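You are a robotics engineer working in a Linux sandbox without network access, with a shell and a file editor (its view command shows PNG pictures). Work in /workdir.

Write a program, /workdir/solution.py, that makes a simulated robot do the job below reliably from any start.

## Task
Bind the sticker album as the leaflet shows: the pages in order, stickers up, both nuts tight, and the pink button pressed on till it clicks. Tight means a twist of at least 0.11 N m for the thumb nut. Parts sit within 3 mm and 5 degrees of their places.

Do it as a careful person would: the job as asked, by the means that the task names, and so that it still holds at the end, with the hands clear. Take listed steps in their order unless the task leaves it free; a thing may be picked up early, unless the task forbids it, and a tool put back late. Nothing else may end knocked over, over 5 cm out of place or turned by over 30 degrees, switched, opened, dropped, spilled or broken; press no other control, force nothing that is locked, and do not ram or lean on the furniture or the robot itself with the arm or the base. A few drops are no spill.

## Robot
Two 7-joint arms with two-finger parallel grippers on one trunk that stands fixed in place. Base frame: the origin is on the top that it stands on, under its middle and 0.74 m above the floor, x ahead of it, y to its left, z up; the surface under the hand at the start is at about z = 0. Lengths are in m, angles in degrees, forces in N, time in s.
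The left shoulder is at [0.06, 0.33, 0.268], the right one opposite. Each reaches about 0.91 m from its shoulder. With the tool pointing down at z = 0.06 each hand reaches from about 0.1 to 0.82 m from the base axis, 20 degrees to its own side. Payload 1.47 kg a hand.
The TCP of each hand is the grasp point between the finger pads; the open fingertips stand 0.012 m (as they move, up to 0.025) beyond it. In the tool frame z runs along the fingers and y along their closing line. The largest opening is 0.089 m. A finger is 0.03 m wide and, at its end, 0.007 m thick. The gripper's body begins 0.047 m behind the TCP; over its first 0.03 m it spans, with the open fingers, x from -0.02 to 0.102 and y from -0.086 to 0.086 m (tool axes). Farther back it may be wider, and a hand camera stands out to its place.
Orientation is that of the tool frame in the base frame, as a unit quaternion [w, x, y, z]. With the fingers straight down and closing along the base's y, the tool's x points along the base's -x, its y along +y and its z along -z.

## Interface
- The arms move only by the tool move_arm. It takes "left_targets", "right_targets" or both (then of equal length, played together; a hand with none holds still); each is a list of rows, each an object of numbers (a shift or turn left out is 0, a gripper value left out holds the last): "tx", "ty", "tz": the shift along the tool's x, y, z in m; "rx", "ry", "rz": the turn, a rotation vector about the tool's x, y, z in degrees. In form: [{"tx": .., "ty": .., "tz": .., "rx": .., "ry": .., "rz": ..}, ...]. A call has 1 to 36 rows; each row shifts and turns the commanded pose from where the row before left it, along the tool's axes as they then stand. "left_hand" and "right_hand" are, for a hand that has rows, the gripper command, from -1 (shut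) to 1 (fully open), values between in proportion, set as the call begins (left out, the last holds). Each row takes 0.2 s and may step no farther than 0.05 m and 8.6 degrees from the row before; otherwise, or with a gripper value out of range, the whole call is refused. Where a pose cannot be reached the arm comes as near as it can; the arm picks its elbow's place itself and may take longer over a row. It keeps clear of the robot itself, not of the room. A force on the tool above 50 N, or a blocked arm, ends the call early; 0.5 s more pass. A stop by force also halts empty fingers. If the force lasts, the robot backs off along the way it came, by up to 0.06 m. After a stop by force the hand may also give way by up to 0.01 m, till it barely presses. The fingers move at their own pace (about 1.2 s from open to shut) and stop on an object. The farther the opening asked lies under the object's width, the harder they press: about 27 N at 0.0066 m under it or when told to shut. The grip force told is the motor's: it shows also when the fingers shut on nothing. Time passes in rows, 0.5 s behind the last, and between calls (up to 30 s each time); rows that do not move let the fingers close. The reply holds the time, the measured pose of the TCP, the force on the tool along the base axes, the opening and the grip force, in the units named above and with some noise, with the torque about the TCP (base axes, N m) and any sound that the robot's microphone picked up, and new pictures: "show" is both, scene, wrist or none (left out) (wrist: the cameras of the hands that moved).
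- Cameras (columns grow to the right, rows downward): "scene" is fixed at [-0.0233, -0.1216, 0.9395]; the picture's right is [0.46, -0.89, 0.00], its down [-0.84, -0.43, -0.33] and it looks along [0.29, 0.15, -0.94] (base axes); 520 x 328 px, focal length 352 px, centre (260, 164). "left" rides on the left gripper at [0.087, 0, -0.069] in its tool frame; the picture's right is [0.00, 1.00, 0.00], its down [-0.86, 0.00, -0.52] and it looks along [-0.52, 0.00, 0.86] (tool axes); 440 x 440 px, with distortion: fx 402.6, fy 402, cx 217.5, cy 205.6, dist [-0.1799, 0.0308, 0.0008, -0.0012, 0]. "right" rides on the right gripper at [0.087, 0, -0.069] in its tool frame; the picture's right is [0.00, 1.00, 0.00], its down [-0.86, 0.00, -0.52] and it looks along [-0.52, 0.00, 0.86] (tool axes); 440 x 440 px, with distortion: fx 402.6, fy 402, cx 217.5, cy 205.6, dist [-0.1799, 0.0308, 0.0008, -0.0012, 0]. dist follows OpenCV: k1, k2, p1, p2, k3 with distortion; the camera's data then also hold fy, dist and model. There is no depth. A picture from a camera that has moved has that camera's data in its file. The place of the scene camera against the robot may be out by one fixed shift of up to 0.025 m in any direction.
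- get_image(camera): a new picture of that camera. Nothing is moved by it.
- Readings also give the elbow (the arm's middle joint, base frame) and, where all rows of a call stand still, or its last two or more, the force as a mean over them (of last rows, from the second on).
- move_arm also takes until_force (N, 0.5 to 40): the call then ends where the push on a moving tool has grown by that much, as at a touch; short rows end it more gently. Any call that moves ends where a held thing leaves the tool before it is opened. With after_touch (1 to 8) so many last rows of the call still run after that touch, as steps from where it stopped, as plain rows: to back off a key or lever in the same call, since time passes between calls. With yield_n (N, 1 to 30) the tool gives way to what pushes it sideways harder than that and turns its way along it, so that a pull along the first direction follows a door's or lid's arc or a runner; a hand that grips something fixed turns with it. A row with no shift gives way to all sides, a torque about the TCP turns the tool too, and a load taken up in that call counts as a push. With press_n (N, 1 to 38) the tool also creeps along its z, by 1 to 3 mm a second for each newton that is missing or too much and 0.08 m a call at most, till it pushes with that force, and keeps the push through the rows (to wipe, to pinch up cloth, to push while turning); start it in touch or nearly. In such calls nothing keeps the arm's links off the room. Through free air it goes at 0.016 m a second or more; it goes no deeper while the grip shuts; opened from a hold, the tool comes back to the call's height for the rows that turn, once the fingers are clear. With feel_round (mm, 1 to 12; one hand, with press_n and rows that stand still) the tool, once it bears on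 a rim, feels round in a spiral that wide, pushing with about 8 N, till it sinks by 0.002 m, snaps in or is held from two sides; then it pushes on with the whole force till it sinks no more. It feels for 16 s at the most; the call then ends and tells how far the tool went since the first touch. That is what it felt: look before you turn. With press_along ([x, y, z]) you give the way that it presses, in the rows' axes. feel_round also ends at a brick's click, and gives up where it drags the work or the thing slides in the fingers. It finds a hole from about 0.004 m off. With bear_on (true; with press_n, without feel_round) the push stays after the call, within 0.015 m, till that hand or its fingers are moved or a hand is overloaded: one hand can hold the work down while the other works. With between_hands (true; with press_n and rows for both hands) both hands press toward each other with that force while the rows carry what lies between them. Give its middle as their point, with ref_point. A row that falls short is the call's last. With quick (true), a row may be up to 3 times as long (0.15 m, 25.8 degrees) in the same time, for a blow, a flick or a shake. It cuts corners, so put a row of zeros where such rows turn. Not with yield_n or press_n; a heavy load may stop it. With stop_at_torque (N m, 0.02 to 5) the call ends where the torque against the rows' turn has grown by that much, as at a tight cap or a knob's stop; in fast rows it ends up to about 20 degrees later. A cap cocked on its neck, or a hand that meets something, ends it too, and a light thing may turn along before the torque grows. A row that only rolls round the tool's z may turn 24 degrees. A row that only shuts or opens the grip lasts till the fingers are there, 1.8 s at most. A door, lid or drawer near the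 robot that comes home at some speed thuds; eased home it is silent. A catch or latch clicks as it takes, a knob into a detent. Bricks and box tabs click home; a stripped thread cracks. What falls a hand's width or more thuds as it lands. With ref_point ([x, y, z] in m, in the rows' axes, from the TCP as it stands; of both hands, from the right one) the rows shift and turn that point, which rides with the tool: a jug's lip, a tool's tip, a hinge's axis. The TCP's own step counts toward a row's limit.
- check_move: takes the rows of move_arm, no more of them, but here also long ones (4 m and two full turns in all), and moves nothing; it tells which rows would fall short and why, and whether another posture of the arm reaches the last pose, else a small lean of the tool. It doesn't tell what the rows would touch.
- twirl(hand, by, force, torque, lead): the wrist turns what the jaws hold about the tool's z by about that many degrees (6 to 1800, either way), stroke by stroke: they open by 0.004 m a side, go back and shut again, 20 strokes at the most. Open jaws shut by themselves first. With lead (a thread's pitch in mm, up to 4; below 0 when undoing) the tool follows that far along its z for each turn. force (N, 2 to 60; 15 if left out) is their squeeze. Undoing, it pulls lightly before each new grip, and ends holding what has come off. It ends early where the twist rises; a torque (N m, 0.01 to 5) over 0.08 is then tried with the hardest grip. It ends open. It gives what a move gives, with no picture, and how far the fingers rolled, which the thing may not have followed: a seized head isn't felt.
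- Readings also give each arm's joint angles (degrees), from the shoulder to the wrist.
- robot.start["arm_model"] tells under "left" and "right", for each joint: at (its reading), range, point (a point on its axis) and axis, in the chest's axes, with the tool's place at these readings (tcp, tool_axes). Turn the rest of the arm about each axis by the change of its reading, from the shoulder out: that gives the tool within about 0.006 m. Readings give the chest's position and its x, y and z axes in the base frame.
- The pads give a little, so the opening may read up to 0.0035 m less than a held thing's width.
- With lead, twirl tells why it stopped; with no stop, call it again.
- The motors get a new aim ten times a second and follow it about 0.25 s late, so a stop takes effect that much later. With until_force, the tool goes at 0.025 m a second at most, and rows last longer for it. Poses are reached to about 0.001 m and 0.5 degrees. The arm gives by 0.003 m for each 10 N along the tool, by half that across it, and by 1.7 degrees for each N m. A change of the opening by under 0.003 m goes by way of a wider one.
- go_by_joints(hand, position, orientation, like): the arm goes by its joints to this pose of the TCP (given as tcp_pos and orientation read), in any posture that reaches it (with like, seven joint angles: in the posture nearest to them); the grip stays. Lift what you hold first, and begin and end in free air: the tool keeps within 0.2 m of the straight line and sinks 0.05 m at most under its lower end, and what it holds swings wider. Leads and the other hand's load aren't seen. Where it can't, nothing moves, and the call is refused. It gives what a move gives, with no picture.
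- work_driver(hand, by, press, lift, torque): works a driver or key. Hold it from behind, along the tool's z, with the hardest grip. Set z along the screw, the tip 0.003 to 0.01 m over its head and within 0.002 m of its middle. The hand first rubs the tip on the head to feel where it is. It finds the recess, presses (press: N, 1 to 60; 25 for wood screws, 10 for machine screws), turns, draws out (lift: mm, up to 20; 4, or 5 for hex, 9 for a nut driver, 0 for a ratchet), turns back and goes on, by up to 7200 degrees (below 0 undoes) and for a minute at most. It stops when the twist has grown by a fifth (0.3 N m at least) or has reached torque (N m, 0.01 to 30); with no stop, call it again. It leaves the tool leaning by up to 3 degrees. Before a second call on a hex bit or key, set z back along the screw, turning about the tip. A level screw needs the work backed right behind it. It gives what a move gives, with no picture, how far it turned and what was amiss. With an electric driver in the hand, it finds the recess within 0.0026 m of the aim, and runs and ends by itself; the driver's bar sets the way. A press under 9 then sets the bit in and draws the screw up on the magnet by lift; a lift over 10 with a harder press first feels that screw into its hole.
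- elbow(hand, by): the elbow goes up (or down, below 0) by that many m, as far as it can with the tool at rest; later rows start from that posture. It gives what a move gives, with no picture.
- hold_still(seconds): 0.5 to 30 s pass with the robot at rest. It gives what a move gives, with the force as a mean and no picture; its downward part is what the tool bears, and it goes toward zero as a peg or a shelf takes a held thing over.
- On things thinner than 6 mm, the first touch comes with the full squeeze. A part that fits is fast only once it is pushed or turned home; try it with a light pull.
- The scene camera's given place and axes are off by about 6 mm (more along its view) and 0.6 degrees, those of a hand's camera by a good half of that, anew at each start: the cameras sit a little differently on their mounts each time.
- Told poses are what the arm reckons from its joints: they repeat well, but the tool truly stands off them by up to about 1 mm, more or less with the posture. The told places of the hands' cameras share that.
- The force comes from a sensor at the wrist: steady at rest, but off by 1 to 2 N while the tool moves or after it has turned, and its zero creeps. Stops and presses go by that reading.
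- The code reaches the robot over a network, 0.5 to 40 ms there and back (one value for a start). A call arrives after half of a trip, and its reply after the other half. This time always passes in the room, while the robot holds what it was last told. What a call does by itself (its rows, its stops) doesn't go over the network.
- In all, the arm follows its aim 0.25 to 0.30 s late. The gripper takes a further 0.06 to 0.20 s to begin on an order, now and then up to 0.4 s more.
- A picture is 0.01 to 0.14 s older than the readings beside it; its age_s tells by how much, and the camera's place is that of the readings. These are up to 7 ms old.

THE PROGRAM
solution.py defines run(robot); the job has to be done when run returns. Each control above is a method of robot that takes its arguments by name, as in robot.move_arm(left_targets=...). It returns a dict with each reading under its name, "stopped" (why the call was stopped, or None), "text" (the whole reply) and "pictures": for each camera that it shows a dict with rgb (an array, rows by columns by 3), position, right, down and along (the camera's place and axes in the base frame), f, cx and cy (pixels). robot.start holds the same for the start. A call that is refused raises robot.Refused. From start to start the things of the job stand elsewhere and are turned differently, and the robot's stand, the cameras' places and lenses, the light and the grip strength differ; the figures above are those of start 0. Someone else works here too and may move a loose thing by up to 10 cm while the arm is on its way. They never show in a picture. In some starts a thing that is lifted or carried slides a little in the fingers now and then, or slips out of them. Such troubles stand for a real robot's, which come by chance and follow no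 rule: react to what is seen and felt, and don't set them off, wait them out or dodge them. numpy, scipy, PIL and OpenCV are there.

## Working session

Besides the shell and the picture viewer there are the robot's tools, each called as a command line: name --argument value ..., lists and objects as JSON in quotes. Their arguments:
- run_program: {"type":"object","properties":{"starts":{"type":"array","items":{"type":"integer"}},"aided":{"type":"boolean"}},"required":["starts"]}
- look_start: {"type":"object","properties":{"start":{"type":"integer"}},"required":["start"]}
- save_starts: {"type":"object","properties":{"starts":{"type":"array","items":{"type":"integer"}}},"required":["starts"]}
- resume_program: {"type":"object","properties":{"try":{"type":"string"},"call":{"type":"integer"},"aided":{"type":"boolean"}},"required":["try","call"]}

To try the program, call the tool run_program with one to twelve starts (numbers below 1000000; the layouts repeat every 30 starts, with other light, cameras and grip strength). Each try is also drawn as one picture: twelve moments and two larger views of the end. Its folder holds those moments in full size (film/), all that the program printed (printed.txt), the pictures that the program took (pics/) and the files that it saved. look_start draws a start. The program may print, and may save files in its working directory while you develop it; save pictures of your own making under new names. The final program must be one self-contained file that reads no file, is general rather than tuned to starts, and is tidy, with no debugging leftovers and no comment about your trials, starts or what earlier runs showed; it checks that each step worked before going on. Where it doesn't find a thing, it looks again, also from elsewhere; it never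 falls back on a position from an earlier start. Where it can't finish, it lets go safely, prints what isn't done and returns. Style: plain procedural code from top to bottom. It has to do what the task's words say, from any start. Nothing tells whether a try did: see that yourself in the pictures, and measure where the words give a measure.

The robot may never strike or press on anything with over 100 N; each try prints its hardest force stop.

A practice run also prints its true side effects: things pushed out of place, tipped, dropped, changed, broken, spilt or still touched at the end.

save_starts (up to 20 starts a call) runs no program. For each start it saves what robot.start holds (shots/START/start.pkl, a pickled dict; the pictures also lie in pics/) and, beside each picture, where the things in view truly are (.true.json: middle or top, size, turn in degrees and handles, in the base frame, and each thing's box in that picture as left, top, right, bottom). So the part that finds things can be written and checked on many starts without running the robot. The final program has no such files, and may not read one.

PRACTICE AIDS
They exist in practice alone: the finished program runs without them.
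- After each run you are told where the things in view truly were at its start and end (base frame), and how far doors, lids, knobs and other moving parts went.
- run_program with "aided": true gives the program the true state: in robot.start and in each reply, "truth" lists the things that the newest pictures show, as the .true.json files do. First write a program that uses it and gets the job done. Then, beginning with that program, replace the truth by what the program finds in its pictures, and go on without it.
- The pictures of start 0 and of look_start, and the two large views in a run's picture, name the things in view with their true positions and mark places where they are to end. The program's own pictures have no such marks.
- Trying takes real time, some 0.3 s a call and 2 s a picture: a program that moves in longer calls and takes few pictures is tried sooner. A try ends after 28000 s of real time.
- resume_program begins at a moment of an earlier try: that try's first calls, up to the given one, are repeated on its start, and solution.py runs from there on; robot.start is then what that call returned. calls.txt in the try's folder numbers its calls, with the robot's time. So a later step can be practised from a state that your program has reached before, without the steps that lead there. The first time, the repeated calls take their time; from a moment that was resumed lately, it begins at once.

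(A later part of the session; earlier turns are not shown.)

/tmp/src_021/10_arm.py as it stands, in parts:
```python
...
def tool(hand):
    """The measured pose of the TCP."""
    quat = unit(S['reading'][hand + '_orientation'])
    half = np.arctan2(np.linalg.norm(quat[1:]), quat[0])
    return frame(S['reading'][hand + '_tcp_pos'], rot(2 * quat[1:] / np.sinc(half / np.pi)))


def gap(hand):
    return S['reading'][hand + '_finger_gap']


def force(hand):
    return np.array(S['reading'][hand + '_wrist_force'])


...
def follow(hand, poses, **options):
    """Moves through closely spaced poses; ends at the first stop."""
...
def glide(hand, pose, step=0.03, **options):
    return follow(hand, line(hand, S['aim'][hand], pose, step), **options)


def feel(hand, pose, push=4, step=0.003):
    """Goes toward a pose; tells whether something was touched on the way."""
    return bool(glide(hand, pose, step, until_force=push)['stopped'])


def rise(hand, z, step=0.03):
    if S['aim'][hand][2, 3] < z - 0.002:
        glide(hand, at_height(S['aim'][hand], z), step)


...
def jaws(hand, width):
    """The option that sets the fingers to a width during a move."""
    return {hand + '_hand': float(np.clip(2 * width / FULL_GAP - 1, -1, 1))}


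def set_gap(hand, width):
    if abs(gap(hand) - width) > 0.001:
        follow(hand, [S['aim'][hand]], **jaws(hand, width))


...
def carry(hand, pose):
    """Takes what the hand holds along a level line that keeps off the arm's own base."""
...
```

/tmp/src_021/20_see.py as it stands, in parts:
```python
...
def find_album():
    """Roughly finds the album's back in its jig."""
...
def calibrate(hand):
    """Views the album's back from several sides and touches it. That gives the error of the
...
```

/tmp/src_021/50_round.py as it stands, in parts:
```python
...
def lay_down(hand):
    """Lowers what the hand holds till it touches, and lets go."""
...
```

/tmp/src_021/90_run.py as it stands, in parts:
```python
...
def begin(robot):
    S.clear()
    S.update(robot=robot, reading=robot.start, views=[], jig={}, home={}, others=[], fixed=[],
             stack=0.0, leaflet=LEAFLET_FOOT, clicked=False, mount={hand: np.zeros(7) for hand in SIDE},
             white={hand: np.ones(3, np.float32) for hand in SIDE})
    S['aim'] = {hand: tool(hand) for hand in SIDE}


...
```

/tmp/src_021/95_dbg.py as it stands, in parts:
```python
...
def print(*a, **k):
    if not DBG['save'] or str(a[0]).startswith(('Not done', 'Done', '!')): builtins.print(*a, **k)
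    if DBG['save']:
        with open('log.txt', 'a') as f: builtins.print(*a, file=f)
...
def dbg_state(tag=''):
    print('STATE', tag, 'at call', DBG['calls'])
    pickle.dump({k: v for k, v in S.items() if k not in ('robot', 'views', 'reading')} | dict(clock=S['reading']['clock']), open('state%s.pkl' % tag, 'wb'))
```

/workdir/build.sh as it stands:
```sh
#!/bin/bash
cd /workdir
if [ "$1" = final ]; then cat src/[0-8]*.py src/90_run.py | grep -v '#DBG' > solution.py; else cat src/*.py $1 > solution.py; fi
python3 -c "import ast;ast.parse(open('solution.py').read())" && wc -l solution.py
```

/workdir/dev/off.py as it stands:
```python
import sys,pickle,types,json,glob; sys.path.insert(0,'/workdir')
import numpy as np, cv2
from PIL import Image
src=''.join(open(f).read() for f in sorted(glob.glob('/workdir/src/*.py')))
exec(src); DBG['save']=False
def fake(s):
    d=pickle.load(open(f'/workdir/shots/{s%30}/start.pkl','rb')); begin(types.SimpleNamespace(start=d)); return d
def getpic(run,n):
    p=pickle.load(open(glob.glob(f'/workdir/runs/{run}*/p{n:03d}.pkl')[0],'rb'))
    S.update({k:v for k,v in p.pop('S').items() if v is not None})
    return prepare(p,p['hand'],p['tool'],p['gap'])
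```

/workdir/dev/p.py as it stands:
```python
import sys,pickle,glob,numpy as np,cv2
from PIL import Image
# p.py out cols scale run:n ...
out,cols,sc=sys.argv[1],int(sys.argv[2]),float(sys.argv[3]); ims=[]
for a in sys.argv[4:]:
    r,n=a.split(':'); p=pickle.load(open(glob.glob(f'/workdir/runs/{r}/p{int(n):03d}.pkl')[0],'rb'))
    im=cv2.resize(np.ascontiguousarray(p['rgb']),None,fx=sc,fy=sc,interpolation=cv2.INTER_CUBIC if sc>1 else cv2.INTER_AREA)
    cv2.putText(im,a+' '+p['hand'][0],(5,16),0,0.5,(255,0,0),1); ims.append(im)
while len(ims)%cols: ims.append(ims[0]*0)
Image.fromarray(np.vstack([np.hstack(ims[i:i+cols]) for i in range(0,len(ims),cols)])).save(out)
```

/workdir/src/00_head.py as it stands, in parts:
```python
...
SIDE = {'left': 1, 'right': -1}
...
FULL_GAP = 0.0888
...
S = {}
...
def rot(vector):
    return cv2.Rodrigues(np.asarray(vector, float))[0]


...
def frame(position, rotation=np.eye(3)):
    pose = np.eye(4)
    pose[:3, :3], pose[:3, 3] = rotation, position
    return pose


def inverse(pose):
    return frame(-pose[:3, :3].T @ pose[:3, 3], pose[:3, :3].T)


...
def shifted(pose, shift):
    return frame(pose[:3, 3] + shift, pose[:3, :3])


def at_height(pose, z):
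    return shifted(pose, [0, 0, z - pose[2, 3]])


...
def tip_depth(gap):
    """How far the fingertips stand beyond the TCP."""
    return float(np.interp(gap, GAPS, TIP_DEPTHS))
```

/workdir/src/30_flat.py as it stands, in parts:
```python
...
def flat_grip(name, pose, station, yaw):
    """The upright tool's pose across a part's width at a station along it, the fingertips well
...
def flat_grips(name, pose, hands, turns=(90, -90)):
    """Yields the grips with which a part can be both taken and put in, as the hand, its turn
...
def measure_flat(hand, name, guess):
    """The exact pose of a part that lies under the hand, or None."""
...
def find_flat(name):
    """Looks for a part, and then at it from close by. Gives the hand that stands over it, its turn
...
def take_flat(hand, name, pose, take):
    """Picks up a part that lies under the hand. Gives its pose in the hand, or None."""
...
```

View /tmp/a.png

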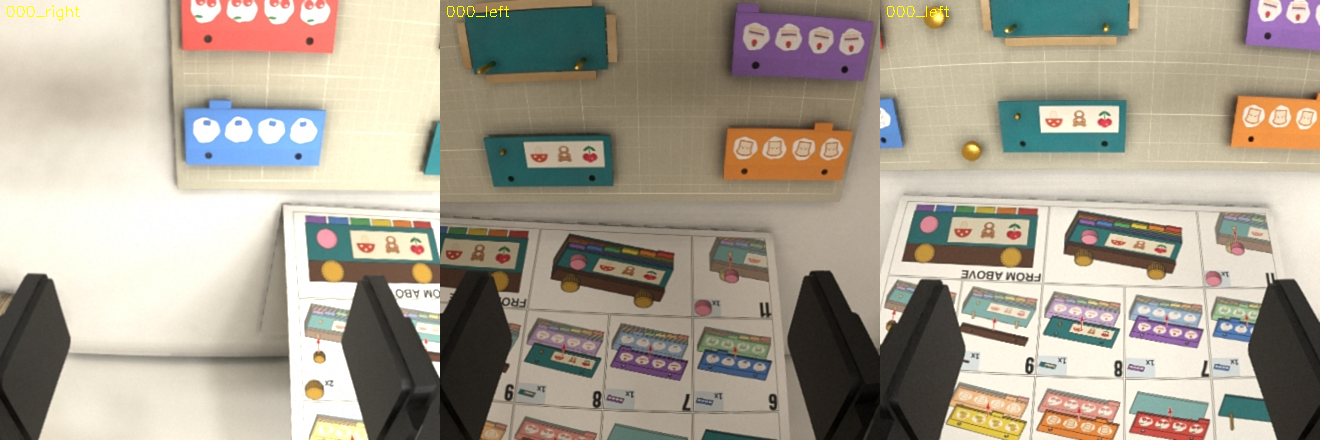

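```bash
cd /workdir && c() { cut -c1-175 | sed 's/stopped in row \([0-9]*\) ([a-z]* hand): the force on the tool changed.*/TOUCH/; s/el[-0-9.]* J4.*J5,6=[-0-9,]*//'; }; grep -A9 "^FOUND red \[-10.0\|^FOUND red \[-13.3 -21.5 2.7 | 0.4" runs/022_start1/log.txt | c; echo; grep -A7 "^FOUND blue \[42.4\|^FOUND blue \[47.2\|^FOUND blue \[46.1" runs/022_start2/log.txt | c;  echo; grep -A9 "^FOUND red \[-10.8" runs/022_start2/log.txt | c; echo;  grep -A8 "^FOUND cover \[51.1\|^FOUND cover \[52.9\|^FOUND blue \[40.0" runs/022_start0/log.txt | c
```

```text
FOUND red [-10.0 -22.1 2.8 | 0.3 0.0 -5.5] grips 2 misses 0
  .90 159s r take_flat<bind_flat [364.3 5.6 50.7] y-96 s0 e [0.3 0.2 0.4] F [0.1, 0.1, -0.1] g61.6/0  
  .91 161s r feel<take_flat [364.0 5.8 33.0] y-96 s0 e [-0.   0.4  0. ] F [0.0, -0.1, 1.3] g61.6/1  stopped in row 7 (right hand): the force on
  .92 162s r take_flat<bind_flat [364.9 5.1 35.5] y-96 s0 e [ 0.9 -0.3  0.6] F [0.1, 0.1, -0.1] g61.6/0  
  .93 163s r set_gap<take_flat [366.2 6.0 39.0] y-96 s0 e None F [0.2, -0.5, 1.6] g39.6/0  stopped in row 1 (right hand): the held thing left t
  .94 164s r set_gap<take_flat [366.2 6.0 38.9] y-96 s0 e [ 0.   0.  -0.1] F [0.1, 0.0, 0.0] g61.6/0  
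  .95 166s r rise<take_flat [366.0 5.7 100.0] y-96 s0 e [-0.2 -0.3  0. ] F [0.0, 0.0, -0.2] g61.6/0  
NOT SEATED red
  .96 167s r rise<park [366.0 5.6 149.1] y-96 s0 e [-0.2 -0.4 -0.9] F [0.2, 0.3, -0.4] g61.6/0  
  .97 169s r swing<park [449.7 -389.9 381.0] y-90 s0 e [-0.3 -0.6  1. ] F [0.3, 0.7, 0.2] g61.6/0  
--
FOUND red [-13.3 -21.5 2.7 | 0.4 0.2 -5.1] grips 1 misses 1
NOT SEATED red
  .105 184s r rise<park [358.4 -5.0 150.4] y-95 s0 e [ 0.1 -0.   0.4] F [0.2, 0.0, 0.0] g88.8/0  
  .106 186s r swing<park [450.4 -390.0 379.9] y-90 s0 e [ 0.4 -0.7 -0.1] F [0.3, 0.1, -0.2] g88.8/0  
  .107 189s l swing<travel [373.1 -123.3 299.8] y90 s0 e [ 0.7  0.4 -0.2] F [0.5, 0.0, -0.4] g88.8/0  
  .108 190s l look<sightings [371.9 -124.2 299.7] y90 s0 e [-0.5 -0.5 -0.3] F [0.4, 0.2, -0.4] g88.8/0  
  PIC 26
  .109 192s l swing<park [448.6 411.3 379.8] y90 s0 e [-1.4  0.6 -0.2] F [0.6, 0.1, -0.4] g88.8/0  
  .110 194s r swing<travel [357.8 -5.4 150.3] y-95 s0 e [-0.3 -0.3  0.3] F [0.0, 0.0, 0.1] g88.8/0  
  .111 195s r travel<find_flat [358.3 -5.8 110.0] y-95 s0 e [ 0.2 -0.7  0. ] F [0.0, 0.0, 0.0] g88.8/0  

FOUND blue [42.4 -101.7 5.7 | 2.2 16.6 -6.9] grips 1 misses 0
  .312 546s r take_flat<bind_flat [415.2 -190.9 60.8] y-97 s0 e [ 0.3 -0.2 -0.2] F [-0.2, 0.0, 0.2] g59.7/0  
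  .313 550s r feel<take_flat [414.9 -191.7 30.3] y-97 s0 e [-0. -1. -0.] F [-0.1, -0.1, 0.8] g59.7/0  stopped in row 12 (right hand): the force 
  .314 550s r take_flat<bind_flat [415.0 -191.6 32.5] y-97 s0 e [ 0.1 -0.9  0.4] F [0.4, 0.0, -0.5] g59.7/0  
  .315 552s r set_gap<take_flat [413.3 -191.2 36.6] y-97 s1 e [-1.6 -0.5  4.5] F [-8.2, -2.6, 13.8] g41.1/14  
  .316 554s r set_gap<take_flat [412.8 -190.9 38.9] y-97 s1 e [-0.5  0.3  2.3] F [0.3, 0.3, -0.3] g62.1/0  
  .317 556s r rise<take_flat [415.5 -191.5 96.0] y-97 s0 e [ 2.2 -0.3 -4. ] F [0.1, 0.0, -0.3] g62.1/0  
NOT SEATED blue
--
FOUND blue [47.2 -101.9 0.4 | 2.2 -0.1 -7.4] grips 2 misses 1
  .327 574s r take_flat<bind_flat [422.1 -174.0 50.0] y-98 s0 e [ 0.1  0.  -0. ] F [0.2, 0.0, -0.3] g61.5/0  
  .328 576s r feel<take_flat [422.3 -173.7 33.0] y-98 s0 e [0.3 0.3 0. ] F [-0.6, 0.0, 0.9] g62.1/0  stopped in row 8 (right hand): the force on
  .329 577s r take_flat<bind_flat [422.1 -173.7 35.2] y-98 s0 e [0.1 0.3 0.1] F [0.1, -0.2, -0.1] g62.1/0  
  .330 578s r set_gap<take_flat [422.6 -173.0 38.1] y-97 s0 e [0.6 1.  3. ] F [-1.3, 0.7, 6.2] g40.5/1  
  .331 580s r set_gap<take_flat [422.4 -173.0 38.3] y-97 s0 e [0.4 1.  3.2] F [-0.1, -0.2, -0.1] g62.1/0  
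  .332 582s r rise<take_flat [421.9 -174.0 100.6] y-97 s0 e [-0.1  0.   0.6] F [0.0, 0.3, -0.2] g62.1/0  
NOT SEATED blue
--
FOUND blue [46.1 -113.8 -2.2 | 0.4 -0.1 -7.3] grips 2 misses 0
  .503 928s r take_flat<bind_flat [418.2 -203.3 45.6] y-98 s0 e [-0.4 -0.5 -0.2] F [-0.3, -0.5, 0.2] g61.5/0  
  .504 930s r feel<take_flat [418.7 -203.1 30.0] y-98 s0 e [ 0.1 -0.3 -0. ] F [-0.5, 0.1, 1.1] g61.5/0  stopped in row 7 (right hand): the force
  .505 931s r take_flat<bind_flat [418.7 -203.1 31.9] y-98 s0 e [ 0.1 -0.3 -0. ] F [0.0, 0.1, 0.2] g61.5/0  
  .506 932s r set_gap<take_flat [421.5 -202.9 35.7] y-97 s0 e [ 2.9 -0.1  3.8] F [2.4, -2.0, 7.1] g42.0/7  
  .507 935s r set_gap<take_flat [422.1 -203.2 36.2] y-97 s0 e [ 0.6 -0.3  0.5] F [0.3, 0.1, -0.2] g62.1/0  
  .508 937s r rise<take_flat [418.7 -202.9 96.1] y-97 s0 e [-2.8  0.  -3.9] F [0.0, 0.2, -0.5] g62.1/0  
NOT SEATED blue

FOUND red [-10.8 -46.9 2.8 | 0.5 0.0 3.1] grips 2 misses 0
  .94 183s r take_flat<bind_flat [362.4 -153.4 50.2] y-87 s0 e [-0.3 -0.5 -0.4] F [0.3, 0.0, -0.2] g62.1/0  
  .95 185s r feel<take_flat [362.8 -152.9 33.7] y-87 s0 e [ 0.1 -0.   0. ] F [-0.2, 0.2, 0.9] g62.1/0  stopped in row 7 (right hand): the force 
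  .96 186s r take_flat<bind_flat [362.9 -153.2 35.6] y-87 s0 e [ 0.2 -0.3 -0.2] F [-0.2, 0.1, 0.1] g62.1/0  
  .97 187s r set_gap<take_flat [363.0 -153.1 35.9] y-87 s0 e [ 0.3 -0.2  0.1] F [-0.3, -0.1, 0.7] g51.9/26  
  .98 188s r rise<take_flat [363.1 -153.2 46.0] y-87 s0 e None F [-0.2, -0.5, -0.2] g39.9/0  stopped in row 3 (right hand): the held thing left t
  .99 190s r rise<is_seated [362.8 -153.2 95.5] y-87 s0 e [-0.3  0.   0.5] F [0.3, -0.3, -0.1] g39.9/0  
  .100 191s r is_seated<bind_flat [371.8 -77.6 110.2] y-87 s0 e [-0.2  0.3  0.2] F [-0.1, 0.1, -0.2] g88.8/0  
  .101 192s r look<is_seated [371.5 -77.7 110.2] y-87 s0 e [-0.5  0.2  0.2] F [-0.4, 0.0, 0.0] g88.8/0  
  PIC 25

FOUND blue [40.0 -125.1 -1.3 | 0.3 -0.2 -8.2] grips 2 misses 0
  .311 512s r take_flat<bind_flat [362.0 -64.1 46.7] y-98 s0 e [0.5 0.1 0.3] F [-0.5, -0.1, 0.3] g61.6/0  
  .312 514s r feel<take_flat [361.7 -64.1 29.7] y-98 s0 e [0.2 0.1 0. ] F [0.0, 0.6, 1.0] g61.6/0  stopped in row 7 (right hand): the force on t
  .313 515s r take_flat<bind_flat [361.6 -64.6 31.5] y-98 s0 e [ 0.1 -0.4 -0.1] F [0.2, 0.1, -0.5] g61.6/0  
  .314 517s r set_gap<take_flat [361.8 -64.5 31.6] y-98 s0 e [ 0.3 -0.3 -0. ] F [0.6, -2.6, 2.8] g51.9/27  
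  .315 518s r rise<take_flat [361.4 -64.5 40.8] y-98 s0 e [-0.1 -0.3 -0.8] F [0.1, 0.0, -0.1] g44.0/1  
  .316 519s r rise<is_seated [361.5 -63.8 49.6] y-98 s0 e None F [0.1, 0.2, -0.2] g39.6/0  stopped in row 3 (right hand): the held thing left th
  .317 520s r is_seated<bind_flat [321.5 66.0 109.6] y-98 s0 e [-0.5 -0.  -0.4] F [-0.2, -0.2, 0.1] g88.3/0  
  .318 521s r look<is_seated [321.5 65.7 109.5] y-98 s0 e [-0.5 -0.3 -0.5] F [-0.2, -0.2, -0.2] g88.3/0  
--
FOUND cover [51.1 52.7 7.8 | 0.2 20.3 -1.8] grips 1 misses 0
  .445 714s l take_flat<bind_flat [372.3 149.1 63.9] y88 s0 e [-0.  -0.   0.3] F [0.3, -0.2, 0.3] g58.8/0  
  .446 717s l feel<take_flat [372.7 149.2 33.4] y88 s0 e [0.4 0.1 0. ] F [-0.1, 0.4, 1.2] g58.8/0  stopped in row 12 (left hand): the force on th
  .447 718s l take_flat<bind_flat [372.5 149.2 34.4] y88 s0 e [ 0.2  0.1 -0.8] F [-0.1, -0.2, 0.0] g58.8/0  
  .448 720s l rise<take_flat [372.0 149.2 99.8] y88 s0 e [-0.3  0.1 -0.2] F [-0.1, 0.2, 0.0] g58.8/0  
NOT SEATED cover
  .449 721s l set_gap<sightings [371.9 149.2 99.7] y88 s0 e [-0.4  0.1 -0.3] F [-0.1, 0.0, 0.2] g88.8/0  
  .450 722s l rise<travel [372.1 149.1 150.4] y88 s0 e [-0.2 -0.   0.4] F [0.0, 0.2, -0.1] g88.8/0  
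  .451 724s l swing<travel [321.9 -72.3 300.1] y90 s0 e [0.7 1.2 0.1] F [-0.1, 0.1, 0.0] g88.8/0  
--
FOUND cover [52.9 103.9 0.5 | -0.7 3.1 -1.3] grips 4 misses 0
  .471 760s l take_flat<bind_flat [372.6 164.2 48.6] y89 s0 e [-0.5 -0.1 -0.5] F [0.1, 0.1, -0.2] g62.0/0  
  .472 763s l feel<take_flat [373.5 164.4 31.6] y89 s0 e [0.4 0.1 0. ] F [0.0, 0.3, 0.9] g62.0/0  stopped in row 8 (left hand): the force on the 
  .473 763s l take_flat<bind_flat [373.3 164.4 33.7] y89 s0 e [0.2 0.1 0.1] F [0.2, -0.3, 0.0] g62.0/0  
  .474 765s l set_gap<take_flat [372.3 164.1 36.4] y88 s0 e [-0.8 -0.2  2.8] F [-5.2, 0.0, 6.3] g42.0/8  
  .475 767s l set_gap<take_flat [372.4 164.0 36.0] y89 s0 e [-0.7 -0.3  2.4] F [0.0, -0.1, -0.4] g61.6/0  
  .476 769s l rise<take_flat [372.5 164.0 100.3] y89 s0 e [-0.6 -0.3  0.3] F [-0.3, -0.3, -0.4] g61.6/0  
NOT SEATED cover
  .477 770s l set_gap<sightings [372.5 164.0 100.2] y89 s0 e [-0.6 -0.3  0.2] F [-0.2, -0.2, -0.4] g88.3/0  
```

```bash
cd /workdir && f() { grep -B6 -F "$2" runs/$1/log.txt | grep "PIC" | tail -1 | awk -v r=$1 '{print r":"$2}'; }; python3 dev/p.py /tmp/a.png 3 1 $(f 022_start1 "FOUND red [-10.0") $(f 022_start1 "FOUND red [-13.3 -21.5 2.8") $(f 022_start2 "FOUND blue [47.2") $(f 022_start2 "FOUND cover [59.2") $(f 022_start0 "FOUND cover [51.1") $(f 022_start0 "FOUND bar [-57.6")
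```

```text
(no output)
```

View /tmp/a.png

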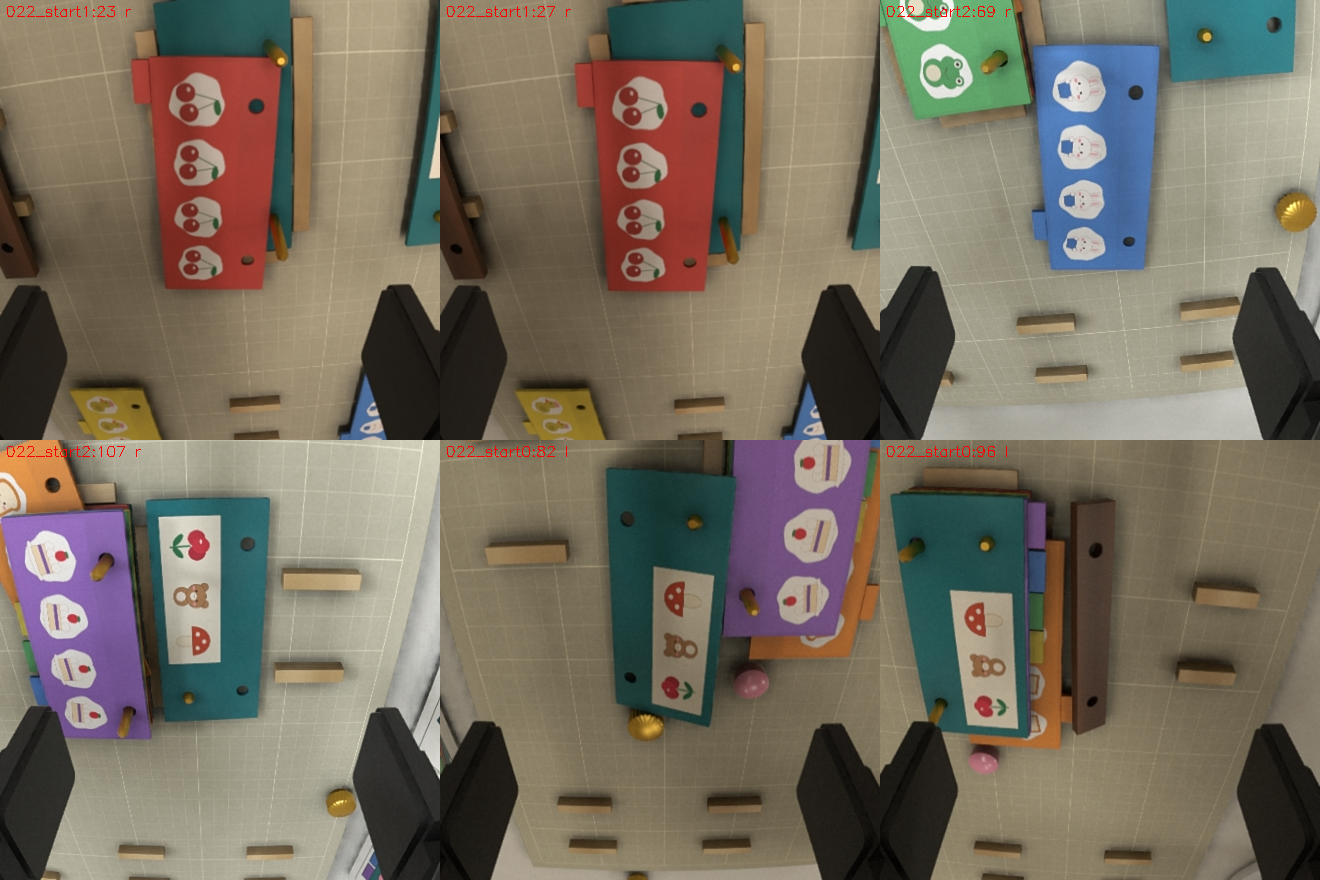

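```bash
cd /workdir && cat > dev/x5.py <<'EOF'

def run(robot):
    begin(robot); find_album()
    for hand in SIDE: calibrate(hand)
    dbg_state('cal')
    name = 'red'
    hand, turn, pose = find_flat(name)
    take = next(flat_grips(name, pose, [hand], [turn]))[2]
    held = take_flat(hand, name, pose, take)
    spot = frame(S['middle'] * [1, 1, 0] + [-0.055, -0.125, 0.0115])
    rise(hand, 0.06); carry(hand, at_height(spot @ inverse(held), 0.06)); lay_down(hand)
    pose = spot
    for rep in range(2):
      for lean, sink, under, slow in ((0, 0, 12, 0), (0, 0.7, 12, 0), (0, 1.5, 12, 0), (0, 2.5, 12, 0), (0, 0, 3, 0), (0, 0.7, 3, 0), (0, 1.5, 3, 0), (0, -0.5, 3, 0),
                                    (0, 0.5, 12, 1), (0, 0.5, 3, 1), (0, 1.5, 3, 1), (0, 1.5, 12, 1), (-15, 0.5, 12, 0), (-15, 0.5, 3, 0), (-15, 1.5, 3, 1)):
        set_gap(hand, FULL_GAP)
        glide(hand, at_height(flat_grip(name, pose, 0, turn * SIDE[hand]), 0.1))
        seen = measure_flat(hand, name, pose)
        if seen is None: print('!lost'); return
        pose = seen
        take = flat_grip(name, pose, 0, turn * SIDE[hand])
        tipf = frame([0, 0, tip_depth(0.052)])
        take = take @ tipf @ frame([0, 0, 0], rot([0, -np.radians(lean), 0])) @ inverse(tipf)
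        opening = 0.057 if slow else 0.062
        glide(hand, shifted(take, [0, 0, 0.02]), **jaws(hand, opening))
        feel(hand, shifted(take, [0, 0, -0.002]), 4, 0.002)
        z0 = tool(hand)[2, 3]; g0 = gap(hand); f0 = force(hand)[2]
        glide(hand, shifted(S['aim'][hand], [0, 0, tip_depth(0.052) - tip_depth(g0) - sink / 1000]))
        z1 = tool(hand)[2, 3]
        set_gap(hand, 0.052 - under / 1000)
        r = S['reading']; a = (gap(hand) * 1000, r[hand + '_gripper_force'], (tool(hand)[2, 3] - z1) * 1000, force(hand))
        rise(hand, z1 + 0.012, 0.004)
        follow(hand, [S['aim'][hand]] * 4)
        b = (gap(hand) * 1000, S['reading'][hand + '_gripper_force'])
        print('!lean %d sink %.1f under %d slow %d: touch %.1f (F %.1f) set %.1f' % (lean, sink, under, slow, (z0 - tip_depth(g0)) * 1000, f0, (z1 - tip_depth(0.052)) * 1000), 'closed g%.1f/%.0f dz %.1f' % a[:3], a[3], 'lifted g%.1f/%.0f' % b)
        if b[0] > 50.5: glide(hand, at_height(S['aim'][hand], z1 + 0.002), 0.004)
        set_gap(hand, 0.062)
        rise(hand, 0.06)
EOF
./build.sh dev/x5.py
```

```text
1631 solution.py
```

run_program --starts '[1]' --aided true

```text
start 1: the program ran to its end; ended at 550 s after 423 calls; force stops 0; side effects: none; picture: runs/026_start1/film.png
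truly, at the start (base frame, m): sticker page middle [0.372, -0.214, 0.018], turned -90.0 degrees; sticker page middle [0.471, 0.236, 0.018], turned -90.0 degrees; sticker page middle [0.272, -0.214, 0.018], turned -90.0 degrees; sticker page middle [0.271, 0.236, 0.018], turned -90.0 degrees; sticker page middle [0.472, -0.214, 0.018], turned -90.0 degrees; sticker page middle [0.371, 0.236, 0.018], turned -90.0 degrees; album cover middle [0.482, 0.011, 0.021], turned -90.0 degrees; spine bar middle [0.257, 0.011, 0.02], turned -90.0 degrees; thumb nut middle [0.411, 0.113, 0.016], turned 62.0 degrees; press button middle [0.138, -0.032, 0.006], turned 127.0 degrees; album back middle [0.372, 0.011, 0.027], turned -90.0 degrees; cream project board middle [0.372, 0.011, 0.009], turned -90.0 degrees; sticker album leaflet middle [0.656, 0.022, 0.133], turned -92.0 degrees
truly, at the end (base frame, m): sticker page middle [0.335, -0.118, 0.012], turned -85.0 degrees; sticker page middle [0.471, 0.236, 0.018], turned -90.0 degrees; sticker page middle [0.271, -0.214, 0.018], turned -91.0 degrees; sticker page middle [0.271, 0.236, 0.018], turned -90.0 degrees; sticker page middle [0.472, -0.214, 0.018], turned -90.0 degrees; sticker page middle [0.371, 0.236, 0.018], turned -90.0 degrees; album cover middle [0.482, 0.011, 0.021], turned -90.0 degrees; spine bar middle [0.257, 0.011, 0.02], turned -90.0 degrees; thumb nut middle [0.411, 0.113, 0.016], turned 62.0 degrees; thumb nut middle [0.528, 0.364, 0.007], turned 34.0 degrees; press button middle [0.138, -0.032, 0.006], turned 127.0 degrees; album back middle [0.372, 0.011, 0.027], turned -90.0 degrees; cream project board middle [0.372, 0.011, 0.009], turned -90.0 degrees; sticker album leaflet middle [0.656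, 0.022, 0.133], turned -92.0 degrees; succulent middle [0.712, 0.511, 0.053], turned 90.0 degrees
 8.6 (F 0.5) set 7.7 closed g51.2/28 dz 1.0 [-0.5 -0.1  2.3] lifted g51.2/28
!lean 0 sink 0.5 under 3 slow 1: touch 8.6 (F 0.7) set 7.7 closed g51.2/5 dz 1.1 [-0.9 -0.4  3. ] lifted g51.2/4
!lean 0 sink 1.5 under 3 slow 1: touch 8.6 (F 0.6) set 7.8 closed g51.2/6 dz 1.2 [-1.1 -0.5  5.5] lifted g51.2/5
!lean 0 sink 1.5 under 12 slow 1: touch 8.6 (F 1.0) set 7.6 closed g45.2/15 dz 4.4 [-7.5 -2.7 15. ] lifted g40.4/2
!lean -15 sink 0.5 under 12 slow 0: touch 11.7 (F 0.8) set 11.0 closed g52.0/28 dz 1.0 [ 0.7 -0.3  2.1] lifted g52.0/28
!lean -15 sink 0.5 under 3 slow 0: touch 11.7 (F 1.2) set 10.7 closed g52.0/7 dz 1.3 [-0.4 -0.6  1.5] lifted g52.0/7
!lean -15 sink 1.5 under 3 slow 1: touch 12.0 (F 0.5) set 11.1 closed g52.0/7 dz 0.5 [-1.1 -0.7  5.8] lifted g52.0/7
!lean 0 sink 0.0 under 12 slow 0: touch 9.0 (F 1.0) set 8.9 closed g42.8/10 dz 3.7 [ 0.8 -1.5  8.9] lifted g39.6/0
!lean 0 sink 0.7 under 12 slow 0: touch 8.7 (F 0.7) set 7.7 closed g52.4/28 dz 1.2 [ 1.  -1.4  2.8] lifted g52.4/28
!lean 0 sink 1.5 under 12 slow 0: touch 8.7 (F 0.8) set 6.8 closed g52.0/28 dz 2.0 [ 0.2 -0.4  4. ] lifted g52.0/28
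!lean 0 sink 2.5 under 12 slow 0: touch 8.7 (F 1.2) set 6.7 closed g52.0/28 dz 2.0 [-1.2 -0.7  6.4] lifted g52.0/28
!lean 0 sink 0.0 under 3 slow 0: touch 8.9 (F 0.7) set 8.8 closed g52.0/7 dz 0.0 [-0.2  0.  -0.1] lifted g52.0/8
!lean 0 sink 0.7 under 3 slow 0: touch 8.7 (F 1.0) set 7.5 closed g52.0/6 dz 1.0 [-1.3 -0.2  3.3] lifted g52.0/5
!lean 0 sink 1.5 under 3 slow 0: touch 8.9 (F 0.8) set 7.7 closed g52.0/5 dz 1.0 [-1.  -0.3  3.2] lifted g52.0/5
!lean 0 sink -0.5 under 3 slow 0: touch 8.7 (F 0.7) set 8.8 closed g52.0/6 dz 0.0 [-0.1  0.1  0.1] lifted g52.0/5
!lean 0 sink 0.5 under 12 slow 1: touch 8.6 (F 2.0) set 7.8 closed g52.0/28 dz 1.1 [-0.5 -0.4  2.9] lifted g52.0/28
!lean 0 sink 0.5 under 3 slow 1: touch 8.7 (F 0.8) set 7.8 closed g52.0/6 dz 1.0 [-0.6  0.4  2.4] lifted g52.0/6
!lean 0 sink 1.5 under 3 slow 1: touch 8.7 (F 0.6) set 7.7 closed g52.0/9 dz 1.0 [-0.5 -0.8  3.5] lifted g52.0/8
!lean 0 sink 1.5 under 12 slow 1: touch 8.8 (F 0.8) set 7.7 closed g52.0/28 dz 1.0 [-0.2 -0.3  3. ] lifted g52.0/28
!lean -15 sink 0.5 under 12 slow 0: touch 11.8 (F 0.9) set 11.0 closed g52.0/28 dz 1.1 [-0.9 -0.5  2.8] lifted g52.0/28
!lean -15 sink 0.5 under 3 slow 0: touch 11.8 (F 0.8) set 11.1 closed g52.0/7 dz 0.6 [-0.5 -0.1  2.6] lifted g52.0/7
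!lean -15 sink 1.5 under 3 slow 1: touch 12.0 (F 0.9) set 10.9 closed g52.0/8 dz 0.8 [-0.8 -0.2  3.2] lifted g52.0/8
```

```bash
cd /workdir && grep '^!' runs/026_start1/log.txt | head -9
```

```text
!lean 0 sink 0.0 under 12 slow 0: touch 9.4 (F 0.1) set 9.6 closed g52.0/28 dz 0.1 [-0.2 -0.1  0.5] lifted g52.0/28
!lean 0 sink 0.7 under 12 slow 0: touch 10.0 (F -0.1) set 9.2 closed g52.0/28 dz 0.1 [-0.1 -0.2  0.1] lifted g52.0/27
!lean 0 sink 1.5 under 12 slow 0: touch 10.1 (F 0.3) set 7.9 closed g52.0/28 dz 1.5 [-0.1 -0.2  0.7] lifted g52.0/28
!lean 0 sink 2.5 under 12 slow 0: touch 10.3 (F -0.1) set 7.4 closed g52.0/28 dz 1.5 [-2.3  0.3  3.5] lifted g52.0/27
!lean 0 sink 0.0 under 3 slow 0: touch 10.3 (F 0.0) set 10.3 closed g52.0/7 dz 0.0 [ 0.1  0.  -0.1] lifted g52.0/8
!lean 0 sink 0.7 under 3 slow 0: touch 10.6 (F -0.1) set 10.0 closed g52.0/6 dz -0.1 [-0.1 -0.1 -0.1] lifted g52.0/5
!lean 0 sink 1.5 under 3 slow 0: touch 11.7 (F 0.1) set 9.5 closed g52.0/6 dz 0.9 [ 0.1 -0.1  0. ] lifted g52.0/6
!lean 0 sink -0.5 under 3 slow 0: touch 8.7 (F 0.8) set 8.6 closed g51.2/4 dz 0.3 [0.1 0.  0.1] lifted g51.2/3
!lean 0 sink 0.5 under 12 slow 1: touch 8.6 (F 0.5) set 7.7 closed g51.2/28 dz 1.0 [-0.5 -0.1  2.3] lifted g51.2/28
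```

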